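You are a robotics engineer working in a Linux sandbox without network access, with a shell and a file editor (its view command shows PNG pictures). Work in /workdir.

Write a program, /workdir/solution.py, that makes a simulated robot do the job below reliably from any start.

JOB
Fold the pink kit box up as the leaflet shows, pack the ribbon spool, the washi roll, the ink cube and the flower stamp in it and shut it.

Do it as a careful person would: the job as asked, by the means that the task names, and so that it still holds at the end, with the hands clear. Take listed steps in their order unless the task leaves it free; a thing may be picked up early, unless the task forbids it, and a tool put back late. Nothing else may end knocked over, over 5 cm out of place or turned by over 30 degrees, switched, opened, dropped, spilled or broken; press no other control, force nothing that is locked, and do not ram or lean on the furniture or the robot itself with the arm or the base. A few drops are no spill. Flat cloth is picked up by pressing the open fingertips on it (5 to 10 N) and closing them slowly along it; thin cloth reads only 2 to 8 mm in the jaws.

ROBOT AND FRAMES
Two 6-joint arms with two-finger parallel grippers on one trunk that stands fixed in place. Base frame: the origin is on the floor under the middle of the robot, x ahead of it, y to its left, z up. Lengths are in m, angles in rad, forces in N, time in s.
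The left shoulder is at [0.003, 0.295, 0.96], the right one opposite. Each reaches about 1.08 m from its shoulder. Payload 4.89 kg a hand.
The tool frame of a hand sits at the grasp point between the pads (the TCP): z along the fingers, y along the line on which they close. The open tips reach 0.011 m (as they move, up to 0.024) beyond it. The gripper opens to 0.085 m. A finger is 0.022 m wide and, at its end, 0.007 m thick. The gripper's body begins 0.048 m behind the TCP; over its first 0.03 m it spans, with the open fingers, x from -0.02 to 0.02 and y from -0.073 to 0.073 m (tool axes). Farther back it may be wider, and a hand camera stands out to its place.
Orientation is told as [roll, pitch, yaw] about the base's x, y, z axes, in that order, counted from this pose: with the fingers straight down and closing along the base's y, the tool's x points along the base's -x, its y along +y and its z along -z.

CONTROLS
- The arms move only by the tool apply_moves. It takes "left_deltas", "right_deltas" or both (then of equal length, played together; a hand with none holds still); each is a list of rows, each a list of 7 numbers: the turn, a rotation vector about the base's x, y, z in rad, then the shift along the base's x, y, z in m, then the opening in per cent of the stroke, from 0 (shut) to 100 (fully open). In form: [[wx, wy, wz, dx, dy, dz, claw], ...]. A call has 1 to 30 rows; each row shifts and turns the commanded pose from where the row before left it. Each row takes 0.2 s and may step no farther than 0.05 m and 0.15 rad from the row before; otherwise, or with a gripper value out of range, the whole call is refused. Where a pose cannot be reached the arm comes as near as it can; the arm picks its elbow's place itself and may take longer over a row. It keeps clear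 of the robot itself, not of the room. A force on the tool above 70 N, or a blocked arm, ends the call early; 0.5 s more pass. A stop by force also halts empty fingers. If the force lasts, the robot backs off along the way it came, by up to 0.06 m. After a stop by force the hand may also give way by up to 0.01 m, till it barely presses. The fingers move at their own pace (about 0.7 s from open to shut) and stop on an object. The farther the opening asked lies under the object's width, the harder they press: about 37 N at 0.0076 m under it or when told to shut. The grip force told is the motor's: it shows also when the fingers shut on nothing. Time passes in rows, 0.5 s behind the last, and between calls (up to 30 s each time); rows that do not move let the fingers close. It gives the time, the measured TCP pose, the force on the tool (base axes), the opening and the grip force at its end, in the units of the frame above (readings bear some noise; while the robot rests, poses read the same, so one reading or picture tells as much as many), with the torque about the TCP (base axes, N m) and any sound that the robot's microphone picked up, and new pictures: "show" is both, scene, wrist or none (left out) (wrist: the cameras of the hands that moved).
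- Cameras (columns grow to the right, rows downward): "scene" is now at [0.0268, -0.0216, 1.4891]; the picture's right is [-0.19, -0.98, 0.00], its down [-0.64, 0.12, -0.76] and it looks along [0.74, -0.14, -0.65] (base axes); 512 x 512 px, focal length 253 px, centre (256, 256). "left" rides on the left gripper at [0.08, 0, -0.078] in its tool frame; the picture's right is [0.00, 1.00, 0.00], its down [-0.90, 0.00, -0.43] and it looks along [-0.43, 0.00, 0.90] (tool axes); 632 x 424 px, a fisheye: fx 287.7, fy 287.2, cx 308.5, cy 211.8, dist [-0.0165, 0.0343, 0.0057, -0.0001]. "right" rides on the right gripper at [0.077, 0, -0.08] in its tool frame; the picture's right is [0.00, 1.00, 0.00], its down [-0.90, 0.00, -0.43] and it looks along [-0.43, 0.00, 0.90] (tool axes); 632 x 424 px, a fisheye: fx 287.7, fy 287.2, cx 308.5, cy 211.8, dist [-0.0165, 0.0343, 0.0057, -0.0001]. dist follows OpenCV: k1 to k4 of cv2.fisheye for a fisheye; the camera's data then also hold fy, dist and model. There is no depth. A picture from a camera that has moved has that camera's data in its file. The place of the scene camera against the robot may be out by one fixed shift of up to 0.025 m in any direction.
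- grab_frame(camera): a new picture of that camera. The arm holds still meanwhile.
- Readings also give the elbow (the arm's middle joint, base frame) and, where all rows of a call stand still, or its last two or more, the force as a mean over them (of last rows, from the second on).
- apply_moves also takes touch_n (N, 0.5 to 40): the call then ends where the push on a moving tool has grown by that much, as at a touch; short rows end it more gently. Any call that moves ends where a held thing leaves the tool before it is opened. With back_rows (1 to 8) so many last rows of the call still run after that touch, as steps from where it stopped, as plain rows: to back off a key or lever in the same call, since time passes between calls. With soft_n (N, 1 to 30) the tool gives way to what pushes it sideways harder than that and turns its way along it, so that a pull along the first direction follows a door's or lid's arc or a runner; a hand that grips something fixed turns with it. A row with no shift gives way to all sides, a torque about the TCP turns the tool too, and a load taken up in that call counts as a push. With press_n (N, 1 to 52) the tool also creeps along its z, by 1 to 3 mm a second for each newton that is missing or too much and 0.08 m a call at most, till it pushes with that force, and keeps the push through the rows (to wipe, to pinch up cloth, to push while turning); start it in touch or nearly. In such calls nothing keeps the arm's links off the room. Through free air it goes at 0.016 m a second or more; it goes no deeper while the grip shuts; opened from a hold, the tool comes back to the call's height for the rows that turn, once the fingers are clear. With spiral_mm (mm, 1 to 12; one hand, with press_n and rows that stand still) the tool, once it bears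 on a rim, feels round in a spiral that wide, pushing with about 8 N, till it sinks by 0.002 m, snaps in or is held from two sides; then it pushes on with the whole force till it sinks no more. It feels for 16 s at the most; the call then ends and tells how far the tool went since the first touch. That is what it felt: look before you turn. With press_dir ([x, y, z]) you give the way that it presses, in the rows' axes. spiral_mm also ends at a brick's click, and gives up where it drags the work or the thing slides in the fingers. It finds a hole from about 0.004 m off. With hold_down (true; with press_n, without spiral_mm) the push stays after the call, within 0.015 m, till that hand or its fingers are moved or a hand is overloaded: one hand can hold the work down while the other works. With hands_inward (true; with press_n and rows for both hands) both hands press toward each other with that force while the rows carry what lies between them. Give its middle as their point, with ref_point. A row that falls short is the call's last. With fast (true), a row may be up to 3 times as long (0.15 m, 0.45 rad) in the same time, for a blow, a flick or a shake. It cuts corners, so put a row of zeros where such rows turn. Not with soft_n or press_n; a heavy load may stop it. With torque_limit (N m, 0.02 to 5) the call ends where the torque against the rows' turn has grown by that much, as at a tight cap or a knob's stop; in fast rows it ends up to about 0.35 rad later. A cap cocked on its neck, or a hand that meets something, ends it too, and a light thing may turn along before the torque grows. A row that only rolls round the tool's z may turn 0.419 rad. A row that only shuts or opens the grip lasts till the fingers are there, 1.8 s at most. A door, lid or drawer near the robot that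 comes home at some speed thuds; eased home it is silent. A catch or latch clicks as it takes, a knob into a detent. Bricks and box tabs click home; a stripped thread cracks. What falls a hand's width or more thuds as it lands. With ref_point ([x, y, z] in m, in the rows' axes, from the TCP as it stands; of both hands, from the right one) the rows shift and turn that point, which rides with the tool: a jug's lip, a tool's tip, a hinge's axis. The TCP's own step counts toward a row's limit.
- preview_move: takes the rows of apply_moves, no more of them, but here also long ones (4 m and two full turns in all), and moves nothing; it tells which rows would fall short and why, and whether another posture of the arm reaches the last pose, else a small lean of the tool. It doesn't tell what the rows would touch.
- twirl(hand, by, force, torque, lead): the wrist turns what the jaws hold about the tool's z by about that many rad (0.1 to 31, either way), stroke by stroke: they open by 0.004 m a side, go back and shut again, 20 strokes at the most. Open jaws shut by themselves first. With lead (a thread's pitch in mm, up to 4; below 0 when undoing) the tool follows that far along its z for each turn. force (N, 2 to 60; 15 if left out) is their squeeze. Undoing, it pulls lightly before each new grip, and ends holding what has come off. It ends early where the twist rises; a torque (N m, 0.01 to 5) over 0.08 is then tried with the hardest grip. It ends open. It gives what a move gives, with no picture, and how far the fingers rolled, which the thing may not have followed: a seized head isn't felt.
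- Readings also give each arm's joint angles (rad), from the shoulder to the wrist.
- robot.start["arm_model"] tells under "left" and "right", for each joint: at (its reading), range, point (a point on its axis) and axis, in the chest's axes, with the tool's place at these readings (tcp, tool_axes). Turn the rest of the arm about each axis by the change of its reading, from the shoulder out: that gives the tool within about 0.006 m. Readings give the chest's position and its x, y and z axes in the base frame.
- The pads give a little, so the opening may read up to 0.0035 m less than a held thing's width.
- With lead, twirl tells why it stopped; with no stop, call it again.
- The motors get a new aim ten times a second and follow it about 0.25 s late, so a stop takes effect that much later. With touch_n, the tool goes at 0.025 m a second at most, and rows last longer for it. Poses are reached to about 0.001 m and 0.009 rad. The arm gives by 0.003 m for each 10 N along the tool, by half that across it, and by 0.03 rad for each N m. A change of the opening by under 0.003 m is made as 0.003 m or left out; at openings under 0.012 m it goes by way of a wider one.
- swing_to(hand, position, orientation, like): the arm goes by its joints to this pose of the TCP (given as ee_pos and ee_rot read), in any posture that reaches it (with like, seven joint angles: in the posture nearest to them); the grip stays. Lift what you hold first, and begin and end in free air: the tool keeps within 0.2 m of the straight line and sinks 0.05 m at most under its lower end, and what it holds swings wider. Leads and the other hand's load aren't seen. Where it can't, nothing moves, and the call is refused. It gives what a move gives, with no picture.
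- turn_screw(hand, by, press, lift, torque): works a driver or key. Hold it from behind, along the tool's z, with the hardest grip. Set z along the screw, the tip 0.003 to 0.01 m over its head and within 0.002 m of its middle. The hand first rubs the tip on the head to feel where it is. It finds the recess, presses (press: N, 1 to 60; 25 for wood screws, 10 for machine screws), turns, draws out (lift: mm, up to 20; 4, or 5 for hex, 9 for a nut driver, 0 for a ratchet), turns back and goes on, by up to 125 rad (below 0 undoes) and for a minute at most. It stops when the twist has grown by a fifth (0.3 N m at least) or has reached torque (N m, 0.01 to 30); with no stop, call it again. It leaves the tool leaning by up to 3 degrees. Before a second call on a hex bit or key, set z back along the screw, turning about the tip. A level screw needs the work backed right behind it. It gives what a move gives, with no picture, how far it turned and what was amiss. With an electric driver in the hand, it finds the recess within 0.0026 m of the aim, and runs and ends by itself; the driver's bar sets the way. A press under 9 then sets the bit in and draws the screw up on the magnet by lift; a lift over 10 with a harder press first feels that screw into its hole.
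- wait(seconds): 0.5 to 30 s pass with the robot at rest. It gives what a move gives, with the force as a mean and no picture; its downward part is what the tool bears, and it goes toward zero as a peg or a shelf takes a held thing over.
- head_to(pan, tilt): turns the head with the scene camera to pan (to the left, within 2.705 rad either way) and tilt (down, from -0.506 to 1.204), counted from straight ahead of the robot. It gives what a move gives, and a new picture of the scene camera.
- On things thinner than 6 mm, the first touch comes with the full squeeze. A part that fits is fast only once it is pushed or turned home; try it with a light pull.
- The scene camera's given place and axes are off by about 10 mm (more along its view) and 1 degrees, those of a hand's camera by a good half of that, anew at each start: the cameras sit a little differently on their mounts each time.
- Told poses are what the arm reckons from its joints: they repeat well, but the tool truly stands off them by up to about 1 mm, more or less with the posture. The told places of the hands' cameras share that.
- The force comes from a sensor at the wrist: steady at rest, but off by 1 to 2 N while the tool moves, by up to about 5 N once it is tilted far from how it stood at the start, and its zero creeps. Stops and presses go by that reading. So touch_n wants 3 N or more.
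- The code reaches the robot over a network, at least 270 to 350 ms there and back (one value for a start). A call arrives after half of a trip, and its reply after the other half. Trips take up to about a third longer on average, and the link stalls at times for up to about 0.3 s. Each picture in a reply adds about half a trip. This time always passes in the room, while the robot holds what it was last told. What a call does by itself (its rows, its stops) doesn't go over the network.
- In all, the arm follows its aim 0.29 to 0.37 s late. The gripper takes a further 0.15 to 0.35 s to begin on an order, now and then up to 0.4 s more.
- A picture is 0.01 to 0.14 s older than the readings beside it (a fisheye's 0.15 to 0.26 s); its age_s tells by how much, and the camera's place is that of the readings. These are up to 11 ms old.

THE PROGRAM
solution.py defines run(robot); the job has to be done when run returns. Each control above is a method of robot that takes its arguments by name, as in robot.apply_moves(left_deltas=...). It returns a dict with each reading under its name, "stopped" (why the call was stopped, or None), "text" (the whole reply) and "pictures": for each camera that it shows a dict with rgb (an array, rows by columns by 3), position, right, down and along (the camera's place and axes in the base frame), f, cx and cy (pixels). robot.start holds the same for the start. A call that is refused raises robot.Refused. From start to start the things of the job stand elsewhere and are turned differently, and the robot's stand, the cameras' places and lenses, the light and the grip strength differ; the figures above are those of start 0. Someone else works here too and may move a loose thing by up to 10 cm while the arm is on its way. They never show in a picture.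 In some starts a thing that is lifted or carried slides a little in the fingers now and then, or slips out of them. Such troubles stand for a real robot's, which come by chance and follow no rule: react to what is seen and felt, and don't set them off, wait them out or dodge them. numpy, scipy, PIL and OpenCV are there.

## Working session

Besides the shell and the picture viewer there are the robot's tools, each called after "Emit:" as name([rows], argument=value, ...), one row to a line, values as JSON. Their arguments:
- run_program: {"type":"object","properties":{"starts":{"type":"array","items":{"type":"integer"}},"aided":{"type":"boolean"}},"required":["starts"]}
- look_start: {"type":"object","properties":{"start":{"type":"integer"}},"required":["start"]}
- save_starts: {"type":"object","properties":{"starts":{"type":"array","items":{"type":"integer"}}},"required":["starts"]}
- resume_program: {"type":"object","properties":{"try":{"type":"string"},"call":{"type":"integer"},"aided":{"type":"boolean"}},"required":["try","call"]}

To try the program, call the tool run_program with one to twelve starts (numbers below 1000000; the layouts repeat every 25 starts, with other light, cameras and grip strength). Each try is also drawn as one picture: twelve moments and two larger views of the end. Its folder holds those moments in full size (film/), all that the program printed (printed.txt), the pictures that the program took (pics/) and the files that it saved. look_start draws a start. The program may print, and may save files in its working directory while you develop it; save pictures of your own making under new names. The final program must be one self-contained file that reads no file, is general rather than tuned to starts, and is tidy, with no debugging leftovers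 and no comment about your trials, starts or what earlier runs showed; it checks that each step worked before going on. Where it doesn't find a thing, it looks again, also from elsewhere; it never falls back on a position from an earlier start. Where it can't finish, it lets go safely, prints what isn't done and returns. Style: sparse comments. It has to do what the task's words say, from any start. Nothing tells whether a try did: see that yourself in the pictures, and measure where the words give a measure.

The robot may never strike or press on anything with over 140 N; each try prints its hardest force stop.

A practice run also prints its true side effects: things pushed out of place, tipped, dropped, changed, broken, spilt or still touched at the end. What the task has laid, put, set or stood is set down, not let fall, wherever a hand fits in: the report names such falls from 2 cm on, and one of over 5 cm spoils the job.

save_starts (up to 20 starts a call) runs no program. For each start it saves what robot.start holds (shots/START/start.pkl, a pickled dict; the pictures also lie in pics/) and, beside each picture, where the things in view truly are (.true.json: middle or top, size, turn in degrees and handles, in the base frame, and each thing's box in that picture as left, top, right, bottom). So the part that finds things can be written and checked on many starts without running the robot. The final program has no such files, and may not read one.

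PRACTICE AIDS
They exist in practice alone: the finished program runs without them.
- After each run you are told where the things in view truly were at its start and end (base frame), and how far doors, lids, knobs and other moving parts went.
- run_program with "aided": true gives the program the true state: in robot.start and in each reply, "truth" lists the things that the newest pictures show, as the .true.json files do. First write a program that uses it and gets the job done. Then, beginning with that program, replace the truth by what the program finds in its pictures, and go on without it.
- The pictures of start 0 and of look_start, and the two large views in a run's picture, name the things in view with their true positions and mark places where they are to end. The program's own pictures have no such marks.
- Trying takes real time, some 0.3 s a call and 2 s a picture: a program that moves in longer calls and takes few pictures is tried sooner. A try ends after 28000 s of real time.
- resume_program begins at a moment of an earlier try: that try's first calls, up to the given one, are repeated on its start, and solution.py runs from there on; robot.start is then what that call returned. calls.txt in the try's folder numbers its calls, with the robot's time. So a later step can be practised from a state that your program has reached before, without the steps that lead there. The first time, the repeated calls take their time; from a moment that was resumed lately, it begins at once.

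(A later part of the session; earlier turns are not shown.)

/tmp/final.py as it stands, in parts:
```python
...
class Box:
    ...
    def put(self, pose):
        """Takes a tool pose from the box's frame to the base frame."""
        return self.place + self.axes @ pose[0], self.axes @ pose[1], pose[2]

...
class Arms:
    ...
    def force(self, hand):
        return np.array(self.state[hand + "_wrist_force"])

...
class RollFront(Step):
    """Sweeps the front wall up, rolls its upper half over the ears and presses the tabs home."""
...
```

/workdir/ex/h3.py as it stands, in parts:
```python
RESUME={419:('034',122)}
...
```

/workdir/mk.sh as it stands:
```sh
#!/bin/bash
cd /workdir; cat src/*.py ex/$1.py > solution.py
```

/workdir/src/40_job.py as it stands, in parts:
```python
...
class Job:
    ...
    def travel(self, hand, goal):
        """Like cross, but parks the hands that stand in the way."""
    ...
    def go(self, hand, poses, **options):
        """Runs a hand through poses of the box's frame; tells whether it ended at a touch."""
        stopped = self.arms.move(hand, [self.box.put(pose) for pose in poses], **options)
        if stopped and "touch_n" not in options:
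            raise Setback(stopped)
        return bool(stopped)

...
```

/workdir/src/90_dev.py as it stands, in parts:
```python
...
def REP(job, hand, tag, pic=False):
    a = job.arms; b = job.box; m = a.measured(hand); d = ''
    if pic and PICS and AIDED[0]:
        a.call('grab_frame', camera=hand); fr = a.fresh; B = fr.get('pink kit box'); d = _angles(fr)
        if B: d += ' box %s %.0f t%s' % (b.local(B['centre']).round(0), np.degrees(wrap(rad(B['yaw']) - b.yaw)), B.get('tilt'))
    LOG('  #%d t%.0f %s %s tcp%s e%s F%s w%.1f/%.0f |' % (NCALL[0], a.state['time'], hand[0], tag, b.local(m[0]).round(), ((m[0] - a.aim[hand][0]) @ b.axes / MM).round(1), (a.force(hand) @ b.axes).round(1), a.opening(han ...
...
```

```bash
cd /workdir; grep -E "^haul|SETBACK|STOP|not seen" runs/037_*/log.txt | grep -v 516 | cut -c10-170; sed -n '/lift the front wall/,$p' runs/037_start516/log.txt | grep -vE "^CK|confirm" | cut -c1-200 | head -62
```

```text
start506/log.txt:haul 7 0.007 0.048 730 goals 1 trials 7 of 7 ('left', array([ 0.674, -0.013,  0.74 ]), -25, 24)
start506/log.txt:SETBACK the washi roll did not stay in the fingers
start511/log.txt:haul 1 0.029 0.029 530 goals 1 trials 14 of 14 ('left', array([0.695, 0.006, 0.739]), -12, -22)
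start511/log.txt:SETBACK the box has been moved
start517/log.txt:haul 7 0.013 0.041 573 goals 1 trials 14 of 14 ('left', array([ 0.697, -0.012,  0.741]), -12, -30)
start517/log.txt:SETBACK a finger came down on the washi roll
start522/log.txt:haul 1 0.031 0.031 696 goals 1 trials 10 of 10 ('left', array([0.694, 0.007, 0.739]), -12, -51)
start523/log.txt:haul 1 0.047 0.047 712 goals 1 trials 14 of 14 ('left', array([ 0.744, -0.009,  0.739]), -12, -44)
start523/log.txt:SETBACK the washi roll did not stay in the fingers
start524/log.txt:haul 1 0.021 0.021 543 goals 1 trials 14 of 14 ('left', array([ 0.692, -0.012,  0.739]), -12, -20)
start524/log.txt:   #137 STOP stopped in row 3 (right hand): the held thing left the tool; the commanded pose is now the measured one
start524/log.txt:SETBACK a finger came down on the ribbon spool
start541/log.txt:haul 1 0.095 0.095 922 goals 2 trials 4 of 4 ('left', array([ 0.674, -0.045,  0.739]), 0, 11)
== t334 lift the front wall right 0.001 ((0, 45, 2.8), array([ 1.05,  0.42, -0.7 ]))
  #122 t351 l hold tcp[-0. 47. 28.] e[0. 0. 0.] F[-2.3 -2.  29.3] w0.0/15 | 
  #125 t362 r touch -0.0 tcp[   0. -147.   22.] e[0. 0. 0.] F[1.  0.2 1.8] w60.3/0 | 
  #126 t364 r in tcp[   1. -138.   22.] e[ 0.6 -1.4  0.5] F[ 0.8 -3.8  0.9] w61.2/2 | 
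  #127 t365 r in tcp[   1. -137.   22.] e[ 0.5 -3.1  0.1] F[-0.  -8.3  1.2] w62.3/5 | 
  #129 t375 r arc tcp[ -0. -81.  99.] e[-0.  -0.3 -0.5] F[-0.4 -0.3 -0.3] w60.3/0 | 
  #133 locate right [ 0.742 -0.138] -11.7  doubt 0.7 discord 0.00 [26  3] n169 fit Ls=83 Rs=82 Lfe=87 Rfe=86 Lbe=86 Rbe=86 | true None 
== t382 lift the front wall right 0.006 ((0, 45, 2.8), array([ 1.05,  0.42, -0.7 ]))
  #135 t392 r touch -0.2 tcp[  -0. -147.   22.] e[0. 0. 0.] F[1.2 0.1 2.3] w60.3/1 | 
  #136 t394 r in tcp[   0. -137.   22.] e[ 0.3 -0.9  0.6] F[ 0.7 -3.9  1.2] w61.2/2 | 
  #137 t395 r in tcp[   0. -137.   22.] e[ 0.3 -2.5  0.3] F[-0.4 -8.3  2.2] w62.1/4 | 
  #139 t405 r arc tcp[  0. -81. 100.] e[ 0.3 -0.   0.4] F[-0.9 -3.4  1.3] w61.2/2 | 
  #143 locate right [ 0.742 -0.136] -11.7  doubt 0.8 discord 0.01 [ 1 67] n155 fit Ls=82 Rs=83 Lfe=86 Rfe=87 Lbe=86 Rbe=86 front=32 top=23 inner=1 | true None 
== t412 roll the front wall over and lock its tabs right 0.0079 ((0, 45, 2.8), array([ 1.05,  0.42, -0.7 ]))
  #150 t431 r open tcp[  0. -64.  82.] e[0.3 0.4 1.7] F[ 0.7 -0.3  4.5] w46.7/0 | 
  #151 t433 r astride tcp[  1. -61.  64.] e[0.6 2.6 5.7] F[ 1.2  3.7 11.3] w48.7/4 | 
  #153 t438 r jam tcp[  1. -53.  40.] e[0. 0. 0.] F[-1.6 -0.6  4.2] w37.1/13 | 
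SETBACK the inner wall does not go down
  #158 locate right [ 0.742 -0.137] -11.8  doubt 0.9 discord 0.02 [519 428 443 480  20   8 238] n206 fit Ls=82 Rs=83 Lfe=86 Rfe=86 Lbe=86 Rbe=86 front=52 top=57 inner=50 | true None 
== t451 roll the front wall over and lock its tabs right 0.0045 ((0, 45, 2.8), array([2.62, 0.42, 3.14]))
SETBACK the box has been moved
  #165 locate right [ 0.741 -0.137] -11.7  doubt 0.9 discord 0.02 [2] n204 fit Ls=82 Rs=83 Lfe=86 Rfe=86 Lbe=86 Rbe=87 front=52 top=57 inner=50 | true None 
== t470 roll the front wall over and lock its tabs right 0.0045 ((0, 45, 2.8), array([2.62, 0.42, 3.14]))
  #169 t482 l hold tcp[-1. 45. 29.] e[0. 0. 0.] F[-0.4 -1.  28.5] w0.0/15 | 
  #176 t499 r open tcp[  0. -65.  80.] e[ 0.2 -0.7 -0.2] F[-0.7  0.9  2. ] w46.4/1 | 
  #177 t502 r astride tcp[  1. -63.  69.] e[0. 0. 0.] F[-2.2  0.1  3.9] w46.7/0 | 
  #177 t502 r jam tcp[  1. -63.  69.] e[0. 0. 0.] F[-2.2  0.1  3.9] w46.7/0 | 
SETBACK the inner wall does not go down
  #181 locate right [ 0.742 -0.136] -11.6  doubt 1.2 discord 0.03 [525 423 440 477  17   6 236] n124 fit Ls=82 Rs=83 Lfe=86 Rfe=86 Lbe=86 Rbe=87 front=53 top=56 inner=49 | true None 
== t510 roll the front wall over and lock its tabs right 0.0045 ((0, 45, 2.8), array([2.62, 0.42, 3.14]))
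  #186 t522 l hold tcp[-2. 46. 29.] e[0. 0. 0.] F[-0.5 -1.2 28.8] w0.0/15 | 
  #194 t540 r open tcp[  1. -64.  80.] e[ 0.5  0.4 -0.2] F[-1.1  0.3  2.4] w46.4/0 | 
  #195 t542 r astride tcp[  1. -63.  70.] e[0. 0. 0.] F[-2.   0.5  3.5] w46.7/1 | 
  #195 t542 r jam tcp[  1. -63.  70.] e[0. 0. 0.] F[-2.   0.5  3.5] w46.7/1 | 
SETBACK the inner wall does not go down
  #199 locate right [ 0.742 -0.136] -11.6  doubt 1.2 discord 0.03 [531 424 433 474  10   1 226] n123 fit Ls=82 Rs=83 Lfe=86 Rfe=86 Lbe=86 Rbe=86 front=53 top=57 inner=50 | true None 
== t551 roll the front wall over and lock its tabs right 0.0045 ((0, 45, 2.8), array([2.62, 0.42, 3.14]))
  #204 t562 l hold tcp[-2. 45. 29.] e[0. 0. 0.] F[-1.  -1.8 29.3] w0.0/15 | 
  #212 t580 r open tcp[  0. -65.  81.] e[ 0.2 -0.6  0.8] F[-0.4  0.4  1. ] w46.4/1 | 
  #213 t582 r astride tcp[  1. -64.  70.] e[0. 0. 0.] F[-0.3  0.6  3.8] w46.4/1 | 
  #213 t582 r jam tcp[  1. -64.  70.] e[0. 0. 0.] F[-0.3  0.6  3.8] w46.4/1 | 
SETBACK the inner wall does not go down
  #217 locate right [ 0.741 -0.136] -11.7  doubt 1.2 discord 0.04 [531 426 439 477  16   6 233] n126 fit Ls=82 Rs=83 Lfe=86 Rfe=86 Lbe=86 Rbe=86 front=53 top=56 inner=50 | true None 
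Traceback (most recent call last):
  File "solution.py", line 1780, in run
    job.work()
    ~~~~~~~~^^
  File "solution.py", line 1753, in work
    raise Failed("it went wrong time and again")
<run_path>.Failed: it went wrong time and again

END t601 calls 221 cpu 37 left 8 | 
```

```bash
cd /workdir; for r in runs/037_* runs/034_*; do echo -n "${r: -3} "; sed -n '/== .*roll the front/,/locate/p' $r/log.txt | grep -E " (open|astride|down|jam|pinch|pressed) " | head -5 | sed -E 's/ +#[0-9]+ t[0-9]+ [lr] //; s/tcp\[[^]]*\] //; s/\|.*//; s/ +/ /g; s/e\[ ?([-0-9.]+) ([-0-9.]+) ([-0-9.]+) ?\]/e\2,\3/; s/F\[ ?([-0-9.]+) ([-0-9.]+) ([-0-9.]+) ?\]/F\2,\3/' | awk '{printf "%s %s %s %s| ", substr($1,1,2),$2,$3,$4}'; echo; done; grep -B3 -A3 -E "SETBACK (the washi|a finger)" runs/037_*/log.txt | grep -E "pack |at |grip|SETB| item " | cut -c15-170
```

```text
506 op e0.3,1.8 F-1.4,3.2 w46.8/0| as e1.6,3.7 F1.4,7.1 w47.3/1| do e1.,0.1 F2.7,1.1 w32.5/1| pi e-0.7,-1.6 F-3.5,-4.3 w9.1/16| pr e1.7,15.2 F-5.6,33.1 w0.0/26| 
511 op e0.9,1.5 F-0.7,3. w46.8/0| as e1.,2.9 F1.,5. w47.3/1| do e0.2,1.6 F-0.,2.7 w32.9/2| pi e-2.2,-1.5 F-6.5,-0.6 w9.1/12| pr e1.,15. F-2.,31.2 w0.0/11| 
516 op e0.4,1.7 F-0.3,4.5 w46.7/0| as e2.6,5.7 F3.7,11.3 w48.7/4| ja e0.,0. F-0.6,4.2 w37.1/13| op e-0.7,-0.2 F0.9,2. w46.4/1| as e0.,0. F0.1,3.9 w46.7/0| 
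517 op e1.2,1.8 F-1.4,3.8 w46.0/0| as e1.1,3.2 F-0.6,6.2 w46.4/0| do e-0.,2.1 F-1.3,5.1 w33.5/3| pi e-2.1,-0.7 F-9.5,0.7 w9.2/19| pr e1.7,14.9 F-3.4,32.8 w0.0/14| 
522 op e-0.1,2.4 F-0.9,4.7 w46.7/1| as e0.8,4.3 F0.5,7.3 w47.6/2| do e0.9,0.6 F2.1,1.6 w33.1/1| pi e-1.4,-1.4 F-3.8,-4.7 w9.3/21| pr e1.7,16.6 F-3.2,34.2 w0.0/13| 
523 op e0.5,2.2 F-0.5,4.1 w46.5/0| as e0.4,2.9 F0.7,7.3 w47.3/2| do e0.2,0.2 F2.,1.3 w32.8/1| pi e-1.3,-2. F-3.9,-3.9 w9.2/18| pr e0.9,15.3 F-1.5,30.6 w0.0/12| 
524 op e0.,1.7 F-0.3,4.3 w46.0/1| as e1.2,4. F0.8,7. w46.4/1| do e0.,0.2 F2.7,1.7 w32.4/1| pi e-0.4,-0.3 F-1.7,0. w9.2/32| pr e1.1,15.3 F-2.2,31.9 w0.0/22| 
541 op e0.7,1.1 F-0.4,4.6 w46.4/0| as e2.1,4.9 F4.8,13.7 w49.3/4| do e0.1,-0.8 F2.4,2.8 w32.3/1| pi e-1.6,-2.5 F-4.4,-3.3 w9.6/15| pr e1.,15.3 F0.,34.8 w0.0/12| 
400 op e0.3,2.2 F0.1,3.7 w45.9/1| as e0.6,4.5 F1.1,7.3 w46.2/1| do e0.2,1.4 F1.,3.4 w32.0/1| pi e-0.8,1.5 F-0.5,4.6 w9.2/27| pr e1.,15.1 F-0.6,30.5 w0.0/22| 
401 op e0.4,1. F-1.,3.2 w45.9/0| as e1.1,2.7 F0.2,6.1 w46.5/1| do e0.8,0.4 F1.9,2.1 w32.1/2| pi e-1.1,0.3 F-2.9,1.4 w9.3/24| pr e0.7,14.7 F-2.7,30.8 w0.0/29| 
404 op e-0.,1.6 F-1.1,3.2 w46.4/0| as e1.6,6. F4.1,10.9 w47.5/4| do e0.8,-0.3 F1.7,1.3 w32.4/1| pi e0.,0.2 F0.9,0.9 w9.4/20| pr e0.9,15.8 F0.2,27.4 w0.0/26| 
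407 op e0.6,2.3 F-0.7,3.6 w46.4/0| as e1.,2.4 F0.5,5.2 w46.8/1| do e0.2,1.1 F1.5,3.2 w32.4/2| pi e-1.4,1.1 F-5.3,3.5 w9.2/16| pr e2.,14.8 F-1.7,38.6 w0.0/33| 
408 op e1.2,1.7 F-0.7,2.3 w47.2/0| as e3.1,6.3 F3.3,9.1 w48.8/3| do e0.4,1.7 F-1.2,2.5 w32.8/3| pi e-1.5,0.7 F-8.6,0.7 w9.2/24| pr e2.1,15.5 F-3.5,30.5 w0.0/18| 
409 op e0.8,1.6 F-0.3,3.4 w46.7/0| as e1.5,1.9 F0.4,4.9 w47.1/1| do e0.1,-0.5 F-0.1,1.6 w33.3/2| pi e-1.9,-0.1 F-6.9,-0.7 w9.1/24| pr e1.7,15. F-1.9,31.2 w0.0/15| 
410 op e0.3,1.8 F-0.5,3.8 w46.6/0| as e1.,2.6 F0.1,4.7 w47.4/2| do e-1.,2. F-6.6,6.5 w31.1/6| pi e-2.,1. F-7.3,1.3 w9.2/12| pr e1.4,15.1 F-2.7,31. w0.0/29| 
412 op e-0.1,1.3 F0.,2.9 w45.6/0| as e0.,4.5 F1.4,7.4 w46.0/2| do e-0.4,0.5 F2.6,2.2 w32.0/1| pi e-0.7,0.5 F-1.9,1.3 w9.4/15| pr e1.4,15.3 F-0.5,29.5 w0.0/32| 
415 op e0.7,2.3 F-1.4,4.2 w46.4/0| as e0.9,3.3 F0.2,6.7 w46.4/1| do e1.4,1.3 F1.3,2.5 w32.4/1| pi e-0.8,0.9 F-3.9,1.5 w9.2/30| pr e1.3,15.2 F-3.4,31.2 w0.0/29| 
419 op e0.4,2.5 F-0.7,3.6 w47.7/0| as e0.8,4.1 F0.3,5.9 w47.7/1| do e0.8,2.2 F0.2,3.3 w31.6/2| pi e2.1,2.1 F3.1,2.2 w16.4/18| pr e0.9,14.2 F-3.5,28.7 w0.0/10| 
421 op e1.,3.1 F0.2,5.2 w46.7/0| as e2.9,7.4 F3.4,12.8 w48.1/4| do e0.3,1.8 F-1.9,5.6 w31.3/3| pi e-1.,-0.1 F-3.3,1.8 w9.3/36| pr e1.4,15.2 F-4.,29.9 w0.0/26| 
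437 op e-0.3,1.7 F-0.9,4.4 w45.6/0| as e0.9,4.2 F0.2,8.5 w46.4/1| do e0.,0.9 F1.4,2.7 w32.4/1| pi e-0.5,0.6 F-2.7,2.4 w9.4/20| pr e1.2,15.1 F-0.8,30.3 w0.0/25| 
506/log.txt-   #232 item washi 0.92 [ 258. -345.   20.] 
506/log.txt-  #234 t684 r at washi roll 0.0 tcp[ 258. -345.   29.] e[ 0.3  0.2 -0. ] F[ 0.1 -0.7 -0.1] w56.4/0 | 
506/log.txt-  #235 t687 r grip tcp[ 258. -345.   29.] e[ 0.2  0.2 -0.1] F[-0.1 -0.5  0.1] w37.7/0 | 
506/log.txt:SETBACK the washi roll did not stay in the fingers
506/log.txt-   #239 item ribbo 0.97 [-27. -23.  23.] 
517/log.txt-pack washi roll right 4.71 0.0 [-27.  26.  19.]
517/log.txt-   #237 item washi 0.93 [ 122. -436.   20.] 
517/log.txt-  #239 t712 r at washi roll 9.8 tcp[ 123. -436.   39.] e[0. 0. 0.] F[0.3 0.6 1.6] w56.4/0 | 
517/log.txt:SETBACK a finger came down on the washi roll
517/log.txt-   #242 item ribbo 0.96 [-26. -16.  23.] 
523/log.txt-   #228 item washi 0.89 [ 128. -483.   20.] 
523/log.txt-  #230 t716 r at washi roll 0.0 tcp[ 128. -480.   31.] e[ 0.4 -0.6 -0.4] F[-0.1 -0.2 -0.2] w56.8/0 | 
523/log.txt-  #231 t719 r grip tcp[ 128. -480.   31.] e[ 0.4 -0.6 -0.4] F[ 0.  -0.1 -0.4] w36.7/0 | 
523/log.txt:SETBACK the washi roll did not stay in the fingers
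523/log.txt-   #235 item ribbo 0.93 [-25. -27.  23.] 
524/log.txt-pack ribbon spool right 1.57 0.0 [-27. -22.  23.]
524/log.txt-   #214 item ribbo 0.98 [ 138. -324.   24.] 
524/log.txt-  #216 t660 r at ribbon spool 14.4 tcp[ 138. -324.   44.] e[0. 0. 0.] F[-0.1  0.3  0.6] w56.0/0 | 
524/log.txt:SETBACK a finger came down on the ribbon spool
524/log.txt-== t668 pack the goods left 0.02 None
```

```bash
cd /workdir; cat ex/h3.py | head -40; grep -E "^CK" runs/037_start516/log.txt | tr '\n' ' '; cat > ex/j1.py <<'EOF'

RESUME[516]=('037',143)
class Done(BaseException): pass
def perform(self, job, hand, finger):
    at = functools.partial(self.astride, finger)
    job.travel(hand, job.box.put(at(-180, 15, 0)))
    job.go(hand, [at(y, z, 0) for y, z in ((-150, 50), (-125, 68), (-100, 76), (-78, 78))], pace=10)
    job.go(hand, [at(y, z, 0) for y, z in ((-62, 75), (-50, 68), (-41, 58))], pace=5)
    REP(job, hand, 'swept', True)
    for width in (10.0, 20.0, 32.0, 46.0):
        job.go(hand, [at(-41, 58, width)] * 3)
    REP(job, hand, 'open', True)
    for y,z,w in ((-41,50,46.),(-41,43,46.),(-41,36,46.),(-41,36,39.),(-41,36,32.),(-41,30,32.),(-41,25,32.),(-40,18,32.),(-38,10,32.)):
        job.go(hand,[at(y,z,w)]*3,pace=5); REP(job,hand,'%d %d %d'%(y,z,w),True)
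        if job.arms.force(hand)[2]>22: break
    raise Done
RollFront.perform=perform
_r2=run
def run(robot):
    try: _r2(robot)
    except Done: pass
EOF
./mk.sh j1
```

```text
RESUME={419:('034',122)}
def work(job):
    hand='right'; plan=job.choose(job.stages[0][0],job.box); finger=plan.work.data; LOG(plan.hand,finger)
    at=functools.partial(RollFront.astride,finger); NCALL[0]=132
    job.arms.aim[hand]=job.box.put(at(-38,4.5))
    def middle(z,width=0.0): return at(WALL_TOP[1]+width/2,z,width)
    REP(job,hand,'down',True)
    for width in (26.0,20.0,15.0):
        job.go(hand,[at(-68.5+width,4.5,width)]*3); REP(job,hand,'w',True)
    job.go(hand,[middle(4.5)]*3); REP(job,hand,'pinch',True)
    for z in (5.5,7,8.5,10):
        job.go(hand,[middle(z)]*2); REP(job,hand,'up',True)
    raise Failed('enough')
Job.work=work
Job.back_off=lambda job:None; Job.park=lambda job,h:True
CK 26 CK 44 CK 55 CK 68 CK 75 CK 88 CK 98 CK 106 CK 116 CK 133 CK 143 CK 158 CK 165 CK 181 CK 199 CK 217 
```

```bash
cd /workdir; ls; ls runs | tail -30; cat ex/j1.py; wc -l src/*
```

```text
all_scene.png
cam.py
ed.py
ends.py
ex
fake.py
fakeall.sh
freeall.sh
geom.py
lg.sh
lib0.py
log.txt
mk.sh
mont.py
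old
pics
pics.py
replay.py
runs
sh.sh
shots
shots.py
solution.py
src
start0
strip.py
sumstarts.py
t1.py
t2.py
t3.py
t4.py
tv.py
v.png
v2.png
034_start407
034_start408
034_start409
034_start410
034_start412
034_start415
034_start419
034_start421
034_start437
035_start419
036_start502
036_start503
036_start505
036_start506
036_start511
036_start513
036_start514
036_start516
036_start517
036_start518
036_start519
036_start520
037_start506
037_start511
037_start516
037_start517
037_start522
037_start523
037_start524
037_start541

RESUME[516]=('037',143)
class Done(BaseException): pass
def perform(self, job, hand, finger):
    at = functools.partial(self.astride, finger)
    job.travel(hand, job.box.put(at(-180, 15, 0)))
    job.go(hand, [at(y, z, 0) for y, z in ((-150, 50), (-125, 68), (-100, 76), (-78, 78))], pace=10)
    job.go(hand, [at(y, z, 0) for y, z in ((-62, 75), (-50, 68), (-41, 58))], pace=5)
    REP(job, hand, 'swept', True)
    for width in (10.0, 20.0, 32.0, 46.0):
        job.go(hand, [at(-41, 58, width)] * 3)
    REP(job, hand, 'open', True)
    for y,z,w in ((-41,50,46.),(-41,43,46.),(-41,36,46.),(-41,36,39.),(-41,36,32.),(-41,30,32.),(-41,25,32.),(-40,18,32.),(-38,10,32.)):
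        job.go(hand,[at(y,z,w)]*3,pace=5); REP(job,hand,'%d %d %d'%(y,z,w),True)
        if job.arms.force(hand)[2]>22: break
    raise Done
RollFront.perform=perform
_r2=run
def run(robot):
    try: _r2(robot)
    except Done: pass
  138 src/10_kin.py
  130 src/20_card.py
  196 src/25_vision.py
   75 src/27_table.py
   44 src/28_goods.py
  177 src/30_motion.py
  349 src/35_steps.py
  161 src/37_pack.py
  518 src/40_job.py
   71 src/90_dev.py
 1859 total
```

```bash
cd /workdir; cat src/35_steps.py
```

```text
# ---------------------------------------------------------------- the folds (poses in the box's frame)

# `path` samples the working hand's way; `footing` has to lie on the table.
Work = collections.namedtuple("Work", "cost path footing data")
Hold = collections.namedtuple("Hold", "room key path footing")
MIDDLE = (0, 0, 0)
FENCE = "fence"
# Once its back crease is made, the open box rests either on its lid or on its base.
ON_LID, UPRIGHT = {"base": 44, "back": 0}, {"base": 0, "back": 42}


def ring(degrees):
    return np.cos(rad(degrees)), np.sin(rad(degrees))


def finger_yaw(direction, finger):
    """The tool yaw that puts this finger (-1, 1) on the side of the given direction."""
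    return np.arctan2(-finger * direction[0], finger * direction[1])


def tip_pose(point, yaw, lean=(0, 0), width=0.0, finger=0):
    """Tool pose with the tip of one finger (-1, 1), or the middle between both, at a point (mm)."""
    axes = attitude(yaw, lean)
    return (np.asarray(point, float) - axes @ [0, finger * width / 2, tip_depth(width)]) * MM, axes, width


def hinged(pose, name, folds):
    """The pose as it is carried along with a panel when the creases are folded."""
    rotation, shift = panel_frames(folds)[name]
    return rotation @ pose[0] + shift * MM, rotation @ pose[1], pose[2]


def on_panel(name, folds, point):
    rotation, shift = panel_frames(folds)[name]
    return rotation @ point + shift


def edge_pose(crease, out, finger, reach, height):
    """One finger outside a panel, the tip of its pad `reach` out from the crease and `height` up."""
    return tip_pose(crease + out * reach + Z * height, finger_yaw(out, finger), 0.09 * out[:2], 60.0, finger)


def lift_edge(job, hand, at, length, force, angle, curl=0.0):
    """Presses a pad against the edge of a flat panel and takes the panel up by friction."""
    arms, start = job.arms, at(length + 6, 0)
    job.travel(hand, job.box.put(at(length + 6, 5)))
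    touched = job.go(hand, [at(length + 6, -4)], pace=0.7, touch_n=3)
    level = (arms.measured(hand)[0] - job.box.put(start)[0])[2] / MM - 0.6
    REP(job, hand, 'touch %.1f' % level)
    if not touched:
        raise Setback("the finger did not find the table")
    out = unit(job.box.way(at(1, 0)[0] - at(0, 0)[0]))
    free, reach, push = arms.force(hand) @ out, length, 0.0
    for _ in range(5):
        reach -= min(5.0, (force - push) / 2.2)
        job.go(hand, [at(reach, level)], pace=3)
        push = arms.force(hand) @ out - free
        REP(job, hand, 'in')
        if push > force - 1.5:
            break
    radius, arc = length - force / 2.2, []
    for a in np.degrees(np.r_[np.arange(1.7, 30, 1.7), np.arange(32, rad(angle) * radius, 3.5)] / radius):
        (c, s), chord = ring(a), radius - curl * a / angle
        arc.append(at(reach - radius + chord * c, level + (chord + 1) * s))
    job.go(hand, arc, pace=9)
    REP(job, hand, 'arc')


class Step:
    """A piece of the job: ways to work it, spots to hold the card at meanwhile, and the folds that it leaves.

    `sweeps` are folds passed on the way; `mishaps` are those in which a failed attempt may end, the unfolded first.
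    """
    spots, sweeps, mishaps, result, scenery = [], [], [], {}, []
    focus, attempts, follows = MIDDLE, 5, None

    def card(self):
        return np.unique(np.vstack([Box(MIDDLE, 0, folds).balls() for folds in self.scenery]).round(4), axis=0)

    def holds(self):
        """Ways to stand the shut fingers on the spots, the roomiest first."""
        card, holds, twists = self.card(), [], rad([0, 180, 40, -40, 140, -140])
        for spot in [(*spot, CARD) for spot in self.spots]:
            near = card[np.linalg.norm(card[:, :3] / MM - spot, axis=1) > 25]
            for key in itertools.product(rad(range(0, 360, 30)), (0.3, 0.42, 0.55, 0.8), twists):
                bearing, size, twist = key
                lean = heading(bearing)
                middle = spot + 11 * abs(np.cos(twist)) * (Z * np.sin(size) - lean * np.cos(size))
                pose = tip_pose(middle + 2 * Z, bearing + twist, size * lean[:2])
                balls = tool_balls(*pose)
                far = balls[np.linalg.norm(balls[:, :3] - pose[0], axis=1) > 0.06]
                room = min((far[:, 2] - far[:, 3]).min() - 0.015, gap(balls, near) - 0.002)
                if room > 0:
                    holds.append(Hold(room, (spot, key), [pose, shifted(pose, 0.05 * Z)], spot))
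        return sorted(holds, key=lambda hold: -hold.room)

    def is_done(self, job, view):
        return self.result.items() <= job.box.folds.items()

    def is_undone(self, job):
        return any(mishap.items() <= job.box.folds.items() for mishap in self.mishaps[:1])


class Crease(Step):
    """Folds a flat panel right over, so that it springs back to `rest`."""

    def __init__(self, label, name, length, stations, spots, peak, rest):
        self.label, self.name, self.length, self.spots, self.peak = label, name, length, spots, peak
        self.result, self.mishaps = {name: rest}, [{name: a} for a in (0, 25, 50)]
        self.sweeps = [{name: a} for a in (130, 170)]
        _, (x, y), out, _ = PANELS[name]
        self.works, self.focus = [], (0, np.mean(spots, axis=0)[1], 0)
        for finger, (rank, station) in itertools.product((-1, 1), enumerate(stations)):
            point = np.array([x, y, 0.0]) + np.abs(np.cross(out, Z)) * station
            at = functools.partial(edge_pose, point, out, finger)
            path = [at(length + 6, 0), at(length + 6, 70), at(0, 45), at(-0.6 * length, 4), at(-0.6 * length, 70)]
            self.works.append(Work(0.001 * rank, path, point + out * (length + 10), at))

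    def perform(self, job, hand, at):
        radius = 0.6 * self.length
        lift_edge(job, hand, at, self.length, 12, 65)
        job.go(hand, [at(radius * c + HALF * s, HALF + radius * s - HALF * c)
                      for c, s in map(ring, np.linspace(90, self.peak, 5))], pace=8)
        REP(job, hand, 'over')
        job.arms.call("wait", seconds=6.5)
        back = [at((radius + 3) * c + 4 * s, 4 + (radius + 3) * s)
                for c, s in map(ring, np.linspace(self.peak - 10, 80, 4))]
        job.go(hand, back + [at(22, 36), at(22, 62)], pace=15)


class Ear(Step):
    """Takes an ear between the jaws as in a fork and turns it round its crease."""
    spots, peak = [(0, 100), (0, 150), (0, 200), (0, -100), (0, -140)], 152

    def __init__(self, kind, side):
        self.label, self.side, self.end = f"turn a {kind} in", side, -1 if kind == "front ear" else 1
        self.result, self.mishaps = {(kind, side): 86}, [{(kind, side): a} for a in (0, 45)]
        self.sweeps = [{(kind, side): a} for a in (45, 135)]
        self.works = []
        for yaw in rad([90, 270]):
            swing = [self.fork(yaw, a) for a in np.linspace(0, self.peak, 8)]
            self.works.append(Work(0.0, [self.ready(yaw, 24), self.ready(yaw, 65)] + swing, MIDDLE, yaw))

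    def fork(self, yaw, angle, width=6.0, height=24.0, outward=0.0):
        c, s = ring(angle)
        point = (self.side * (81.6 + outward - 38 * s), self.end * (63.4 + 38 * c), height)
        return tip_pose(point, yaw + self.side * self.end * rad(angle), width=width)

    def ready(self, yaw, height):
        return self.fork(yaw, 0, 44.0, height, 6.0)

    def perform(self, job, hand, yaw):
        at = functools.partial(self.fork, yaw)
        job.travel(hand, job.box.put(self.ready(yaw, 65)))
        job.go(hand, [self.ready(yaw, 24)] + [at(0)] * 5, pace=25)
        job.go(hand, [at(a) for a in np.linspace(7, self.peak, 23)])
        REP(job, hand, 'peak')
        job.arms.call("wait", seconds=5)
        job.go(hand, [at(a) for a in np.linspace(self.peak, 90, 10)] + [at(88, 22.0)] * 3 + [at(88, 22.0, 75)], pace=25)


class LiftFront(Step):
    """Takes the front wall off the table by its edge, so that a finger fits behind it."""
    label, spots, length = "lift the front wall", [(0, 45), (0, 25), (0, 10), (0, 0)], 102.4
    result, mishaps = {"front": 30, "top": 23, "inner": 1}, [{"front": 0, "top": 0, "inner": 0}]
    sweeps = [{"front": 60, "top": 45}]

    def __init__(self):
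        self.works = []
        for finger in (-1, 1):
            at = functools.partial(edge_pose, -66.6 * Y, -Y, finger)
            self.works.append(Work(0.0, [at(self.length + 6, 0), at(50, 80), at(-8, 84), at(95, 95)], (0, -179, 0), at))

    def perform(self, job, hand, at):
        lift_edge(job, hand, at, self.length, 9.5, 60, curl=9)
        job.go(hand, [at(25, 86), at(-8, 84)], pace=10)
        job.go(hand, [at(40, 80), at(95, 62), at(95, 95)], pace=20)


class RollFront(Step):
    """Sweeps the front wall up, rolls its upper half over the ears and presses the tabs home."""
    label, spots = "roll the front wall over and lock its tabs", LiftFront.spots
    result = {"front": 90, "top": 90, "inner": 90,
              ("side", -1): 89, ("side", 1): 89, ("front ear", -1): 90, ("front ear", 1): 90}
    mishaps = [dict(zip(("front", "top", "inner"), folds))
               for folds in ((0, 0, 0), (30, 23, 1), (52, 30, 3), (52, 56, 7), (52, 56, 50), (32, 56, 40))]
    sweeps = [{"top": a, "inner": a} for a in (20, 45, 65)]

    def __init__(self):
        marks = (-180, 15, 0), (-150, 50, 0), (-78, 78, 0), (-41, 58, 46.0), (-41, 14)
        self.works = [Work(0.0, [self.astride(finger, *mark) for mark in marks], MIDDLE, finger) for finger in (-1, 1)]
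        self.clicks = 0

    @staticmethod
    def astride(finger, y, z, width=32.0):
        """The inner finger's pad at y and z."""
        return tip_pose((0, y, z), finger_yaw(Y, finger), width=width, finger=finger)

    def perform(self, job, hand, finger):
        at = functools.partial(self.astride, finger)

        def middle(z, width=0.0):
            return at(-63.3 + width / 2, z, width)

        job.travel(hand, job.box.put(at(-180, 15, 0)))
        # A single fingertip curls when its back is pushed, so the jaws stay shut till the panel lies level.
        job.go(hand, [at(y, z, 0) for y, z in ((-150, 50), (-125, 68), (-100, 76), (-78, 78))], pace=10)
        job.go(hand, [at(y, z, 0) for y, z in ((-62, 75), (-50, 68), (-41, 58))], pace=5)
        for width in (10.0, 20.0, 32.0, 46.0):
            job.go(hand, [at(-41, 58, width)] * 3)
        REP(job, hand, 'open', True)
        jammed = job.go(hand, [at(-41, 36, 46.0)], pace=5, touch_n=15)
        REP(job, hand, 'astride', True)
        if not jammed:
            job.go(hand, [at(-41, 36, 39.0)] * 3 + [at(-41, 36)] * 3)
        if jammed or job.go(hand, [at(y, z) for y, z in ((-41, 25), (-38, 10), (-38, 4.5))], pace=5, touch_n=15):
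            REP(job, hand, 'jam', True)
            raise Setback("the inner wall does not go down")
        REP(job, hand, 'down')
        job.arms.clicks = 0
        # The inner wall rides up on its tabs, so the jaws rise with it as they shut.
        for z, width in ((4.5, 26.0), (5.5, 20.0), (6.5, 15.0)):
            job.go(hand, [at(-68.5 + width, z, width)] * 3)
        for z in (7.5, 9, 10.5, 12):
            job.go(hand, [middle(z)] * 3)
            REP(job, hand, 'pinch', True)
            if job.arms.opening(hand) < 11:
                break
        job.go(hand, [middle(z, 24.0)] * 4 + [middle(60, 24.0)] + [middle(60)] * 4 + [middle(53)], pace=15)
        job.go(hand, [middle(35)], pace=3)
        REP(job, hand, 'pressed')
        job.go(hand, [middle(75)], pace=10)
        self.clicks = job.arms.clicks

    def is_done(self, job, view):
        return self.clicks > 0 and super().is_done(job, view)


class Rock(Step):
    """Pinches a side wall and swings the tray about the back crease, through the given tilts."""
    focus = (0, 100, 0)

    def __init__(self, label, tilts, result, mishaps):
        self.label, self.tilts, self.result, self.mishaps = label, tilts, result, mishaps
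        self.works = []
        for grip in itertools.product((-1, 1), rad([90, 270]), (-0.85, -0.7, -0.55, -0.35)):
            if abs(grip[2] + rad(max(tilts))) < 1.05:
                path = [self.pinch(grip, tilts[0], 26.0, 50)] + [self.pinch(grip, a, 26.0) for a in self.swing(15)]
                self.works.append(Work(0.0, path + [self.pinch(grip, tilts[-1], 26.0, 50)], (0, 66.6, 0), grip))

    def swing(self, pitch):
        return np.concatenate([np.linspace(a, b, abs(b - a) // pitch + 2) for a, b in itertools.pairwise(self.tilts)])

    @staticmethod
    def pinch(grip, tilt, width=0.0, away=0.0):
        side, yaw, slant = grip
        pose = tip_pose((82 * side, 12, 26), yaw, (0, slant))
        return hinged(backed(pose, away * MM, width), "base", {"base": tilt})

    def perform(self, job, hand, grip):
        at, first, last = functools.partial(self.pinch, grip), self.tilts[0], self.tilts[-1]
        job.clear_for(hand)
        job.travel(hand, job.box.put(at(first, 26.0, 50)))
        job.confirm(hand, 6.0)
        job.go(hand, [at(first, 26.0)] + [at(first)] * 6, pace=20)
        REP(job, hand, 'pinched', True)
        for a, b in itertools.pairwise(self.tilts):
            if not job.arms.holds(hand):
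                raise Setback("the side wall is not in the fingers")
            job.go(hand, [at(tilt) for tilt in np.linspace(a, b, abs(b - a) // 4 + 3)[1:]], carrying=True)
            REP(job, hand, 'tilt %.0f' % b, True)
            if b != last:
                job.arms.call("wait", seconds=9)
        job.go(hand, [at(last, 26.0)] * 4 + [at(last, 26.0, 55)], pace=20)
        REP(job, hand, 'let go', True)


class Shut(Step):
    """Sweeps the lid over from behind, tucks the flap in with the other hand and presses the lid home."""
    label = "tuck the flap in and shut the lid"
    result = {"back": 88, "lid": 92, "flap": 88, ("back ear", -1): 90, ("back ear", 1): 90}
    mishaps = ([{"back": 44, "lid": 0, "flap": 74}] + [{"back": 51, "lid": a, "flap": 74} for a in (13, 28, 42, 55)]
               + [{"back": 86, "lid": a, "flap": 85} for a in (70, 80)])
    sweeps = [{"back": 89, "lid": a} for a in (0, 30, 50)]
    sweep = ((37, 0, 108), (48, 3, 108), (58, 12, 108), (68, 18, 104), (78, 24, 98),
             (85, 30, 92), (89, 38, 82), (89, 47, 73), (90, 55), (90, 62))
    fence_corner = np.array([0, -68.5, 38])

    def __init__(self):
        marks = self.sweep + ((90, 90),)
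        self.works = [Work(0.0, [self.astride(finger, *mark) for mark in marks], MIDDLE, finger) for finger in (-1, 1)]

    def holds(self):
        """Ways to stand the open fingers against the outside of the front wall."""
        front = Y * np.cos(0.6) + Z * np.sin(0.6)
        poses = [tip_pose(self.fence_corner - 11 * front, yaw, (0, -0.6), 85.0) for yaw in rad([90, 270])]
        return [Hold(0.02, (FENCE, i), [pose, backed(pose, 0.03), self.tuck(pose, 62, 60)], MIDDLE)
                for i, pose in enumerate(poses)]

    def tuck(self, fence, lid, flap, down=26.0):
        corner = on_panel("flap", {"back": 89.5, "lid": lid, "flap": flap}, [0, 237.6 + down, 0])
        return shifted(fence, (corner - self.fence_corner) * MM)

    @staticmethod
    def astride(finger, back, lid, reach=None):
        """One open finger on the lid; without `reach` the other one stands against the back wall."""
        c, s = ring(back + lid - 90)
        slant = min(rad(180 - back - lid) + np.arcsin((16.6 * s - 1.9 * c + HALF) / 85), rad(46))
        if reach is None:
            return tip_pose((0, 68.5, 33), finger_yaw(-Y, finger), (0, slant), 85.0, -finger)
        thickness = max(0.0, 7 * np.cos(slant + rad(back + lid - 90)))
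        point = on_panel("lid", {"back": back, "lid": lid}, [0, 114.7 + reach, -thickness])
        return tip_pose(point, finger_yaw(-Y, finger), (0, slant), 85.0, finger)

    def perform(self, job, hand, finger):
        arms, other, fence = job.arms, job.holder, job.hold.path[0]
        at, tuck = functools.partial(self.astride, finger), functools.partial(self.tuck, fence)
        way = [at(*a) for a in self.sweep]
        job.travel(hand, job.box.put(shifted(way[0], 0.02 * Y)))
        job.go(hand, way, pace=10)
        REP(job, hand, 'swept', True)
        free = arms.force(hand)

        def check():
            REP(job, hand, 'shutting')
            if np.linalg.norm(arms.force(hand) - free) > 10:
                job.release()
                job.go(hand, way[:3:-1], pace=12)
                raise Setback("the lid met the rim of the box")

        job.go(other, [shifted(fence, (8 * Z - 32 * Y) * MM), shifted(tuck(62, 63), -0.016 * Y)], pace=12)
        job.go(other, [tuck(62, a) for a in np.linspace(63, 104, 5)], pace=6)
        REP(job, other, 'tucked', True)
        for lid, flap, down in ((66, 104, 26), (70, 103, 23), (75, 101, 14)):
            arms.move_both({hand: job.box.put(at(90, lid)), other: job.box.put(tuck(lid, flap, down))})
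            check()
        job.go(hand, [at(90, 77.5)])
        check()
        job.release()
        job.go(hand, [at(90, 84)], pace=3)
        check()
        job.go(hand, [at(90, 90), at(90, 94)], pace=3)
        REP(job, hand, 'shut', True)
        arms.call("wait", seconds=5)
        job.go(hand, [shifted(at(90, 90), (z * Z + 4 * Y) * MM) for z in (8, 25, 60)], pace=10)
```

Emit:
resume_program(try="037_start516", call=143, aided=true)

```text
start 516: the program ran to its end; ended at 456 s after 27 calls; force stops 0; side effects: kit box is still touched; kit box front is still touched; kit box inner is still touched; picture: runs/038_start516/film.png
truly, at the start (base frame, m): pink kit box middle [0.744, -0.14, 0.741], turned -11.0 degrees; ribbon spool middle [0.822, -0.528, 0.754], turned -139.0 degrees; pink kit box inside top [0.744, -0.138, 0.743], turned -11.0 degrees; washi roll middle [0.763, -0.575, 0.752], turned -139.0 degrees; ink cube middle [0.769, -0.461, 0.754], turned -144.0 degrees; flower stamp middle [0.711, -0.507, 0.754], turned -144.0 degrees; pink kit box left back ear middle [0.658, -0.031, 0.741], turned to 0.0 degrees (shut 90.0, open 0.0); pink kit box left side middle [0.64, -0.119, 0.741], turned to -0.0 degrees (shut 90.0, open 0.0); pink kit box left lid wing middle [0.686, 0.055, 0.741], turned to 0.0 degrees (shut 90.0, open 0.0); pink kit box left front ear middle [0.622, -0.21, 0.741], turned to -0.0 degrees (shut 90.0, open 0.0); pink kit box back wall middle [0.762, -0.051, 0.741], turned to -0.0 degrees (shut 90.0, open 0.0); pink kit box lid middle [0.779, 0.033, 0.741], turned to -0.0 degrees (shut 90.0, open 0.0); pink kit box front wall middle [0.726, -0.229, 0.741], turned to -0.0 degrees (shut 90.0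, open 0.0); pink kit box wall top middle [0.72, -0.256, 0.741], turned to -0.0 degrees (shut 90.0, open 0.0); pink kit box inner wall middle [0.715, -0.282, 0.741], turned to 0.0 degrees (shut 90.0, open 0.0); pink kit box lid flap middle [0.795, 0.112, 0.741], turned to 0.0 degrees (shut 90.0, open 0.0)
truly, at the end (base frame, m): pink kit box middle [0.744, -0.137, 0.741], turned -12.0 degrees; ribbon spool middle [0.822, -0.528, 0.754], turned -139.0 degrees; pink kit box inside top [0.744, -0.136, 0.743], turned -12.0 degrees; washi roll middle [0.763, -0.575, 0.752], turned -139.0 degrees; ink cube middle [0.769, -0.461, 0.754], turned -144.0 degrees; flower stamp middle [0.711, -0.507, 0.754], turned -144.0 degrees; pink kit box inner wall middle [0.733, -0.187, 0.767], turned to 59.7 degrees (shut 90.0, open 0.0); pink kit box wall top middle [0.731, -0.2, 0.789], turned to 98.1 degrees (shut 90.0, open 0.0); pink kit box front wall middle [0.73, -0.203, 0.766], turned to 89.2 degrees (shut 90.0, open 0.0); pink kit box back wall middle [0.762, -0.048, 0.741], turned to 0.2 degrees (shut 90.0, open 0.0); pink kit box left back ear middle [0.704, -0.063, 0.765], turned to 87.6 degrees (shut 90.0, open 0.0); pink kit box left front ear middle [0.68, -0.189, 0.765], turned to 89.6 degrees (shut 90.0, open 0.0); pink kit box right front ear middle [0.781, -0.21, 0.765], turned to 89.6 degrees (shut 90.0, open 0.0); pink kit box right back ear middle [0.81, -0.084, 0.765], turned to 85.8 degrees (shut 90.0, open 0.0); pink kit box left side middle [0.664, -0.121, 0.766], turned to 90.1 degrees (shut 90.0, open 0.0); pink kit box right side middle [0.823, -0.154, 0.766], turned to 91.5 degrees (shut 90.0, open 0.0)
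truly, parts that move: pink kit box left back ear turns from 90 (shut) to 0 (open) degrees: 0 at the start, -14.1 to 149.4 on the way, 87.6 at the end; pink kit box left side turns from 90 (shut) to 0 (open) degrees: -0 at the start, -0 to 141.3 on the way, 90.1 at the end; pink kit box left lid wing turns from 90 (shut) to 0 (open) degrees: 0 at the start, 0 to 0.3 on the way, 0.3 at the end; pink kit box left front ear turns from 90 (shut) to 0 (open) degrees: -0 at the start, -14.1 to 148.5 on the way, 89.6 at the end; pink kit box back wall turns from 90 (shut) to 0 (open) degrees: -0 at the start, -5.4 to 0.8 on the way, 0.2 at the end; pink kit box lid turns from 90 (shut) to 0 (open) degrees: -0 at the start, -0.2 to 4 on the way, -0.1 at the end; pink kit box front wall turns from 90 (shut) to 0 (open) degrees: -0 at the start, -0 to 93.1 on the way, 89.2 at the end; pink kit box wall top turns from 90 (shut) to 0 (open) degrees: -0 at the start, -0.6 to 98.5 on the way, 98.1 at the end
```

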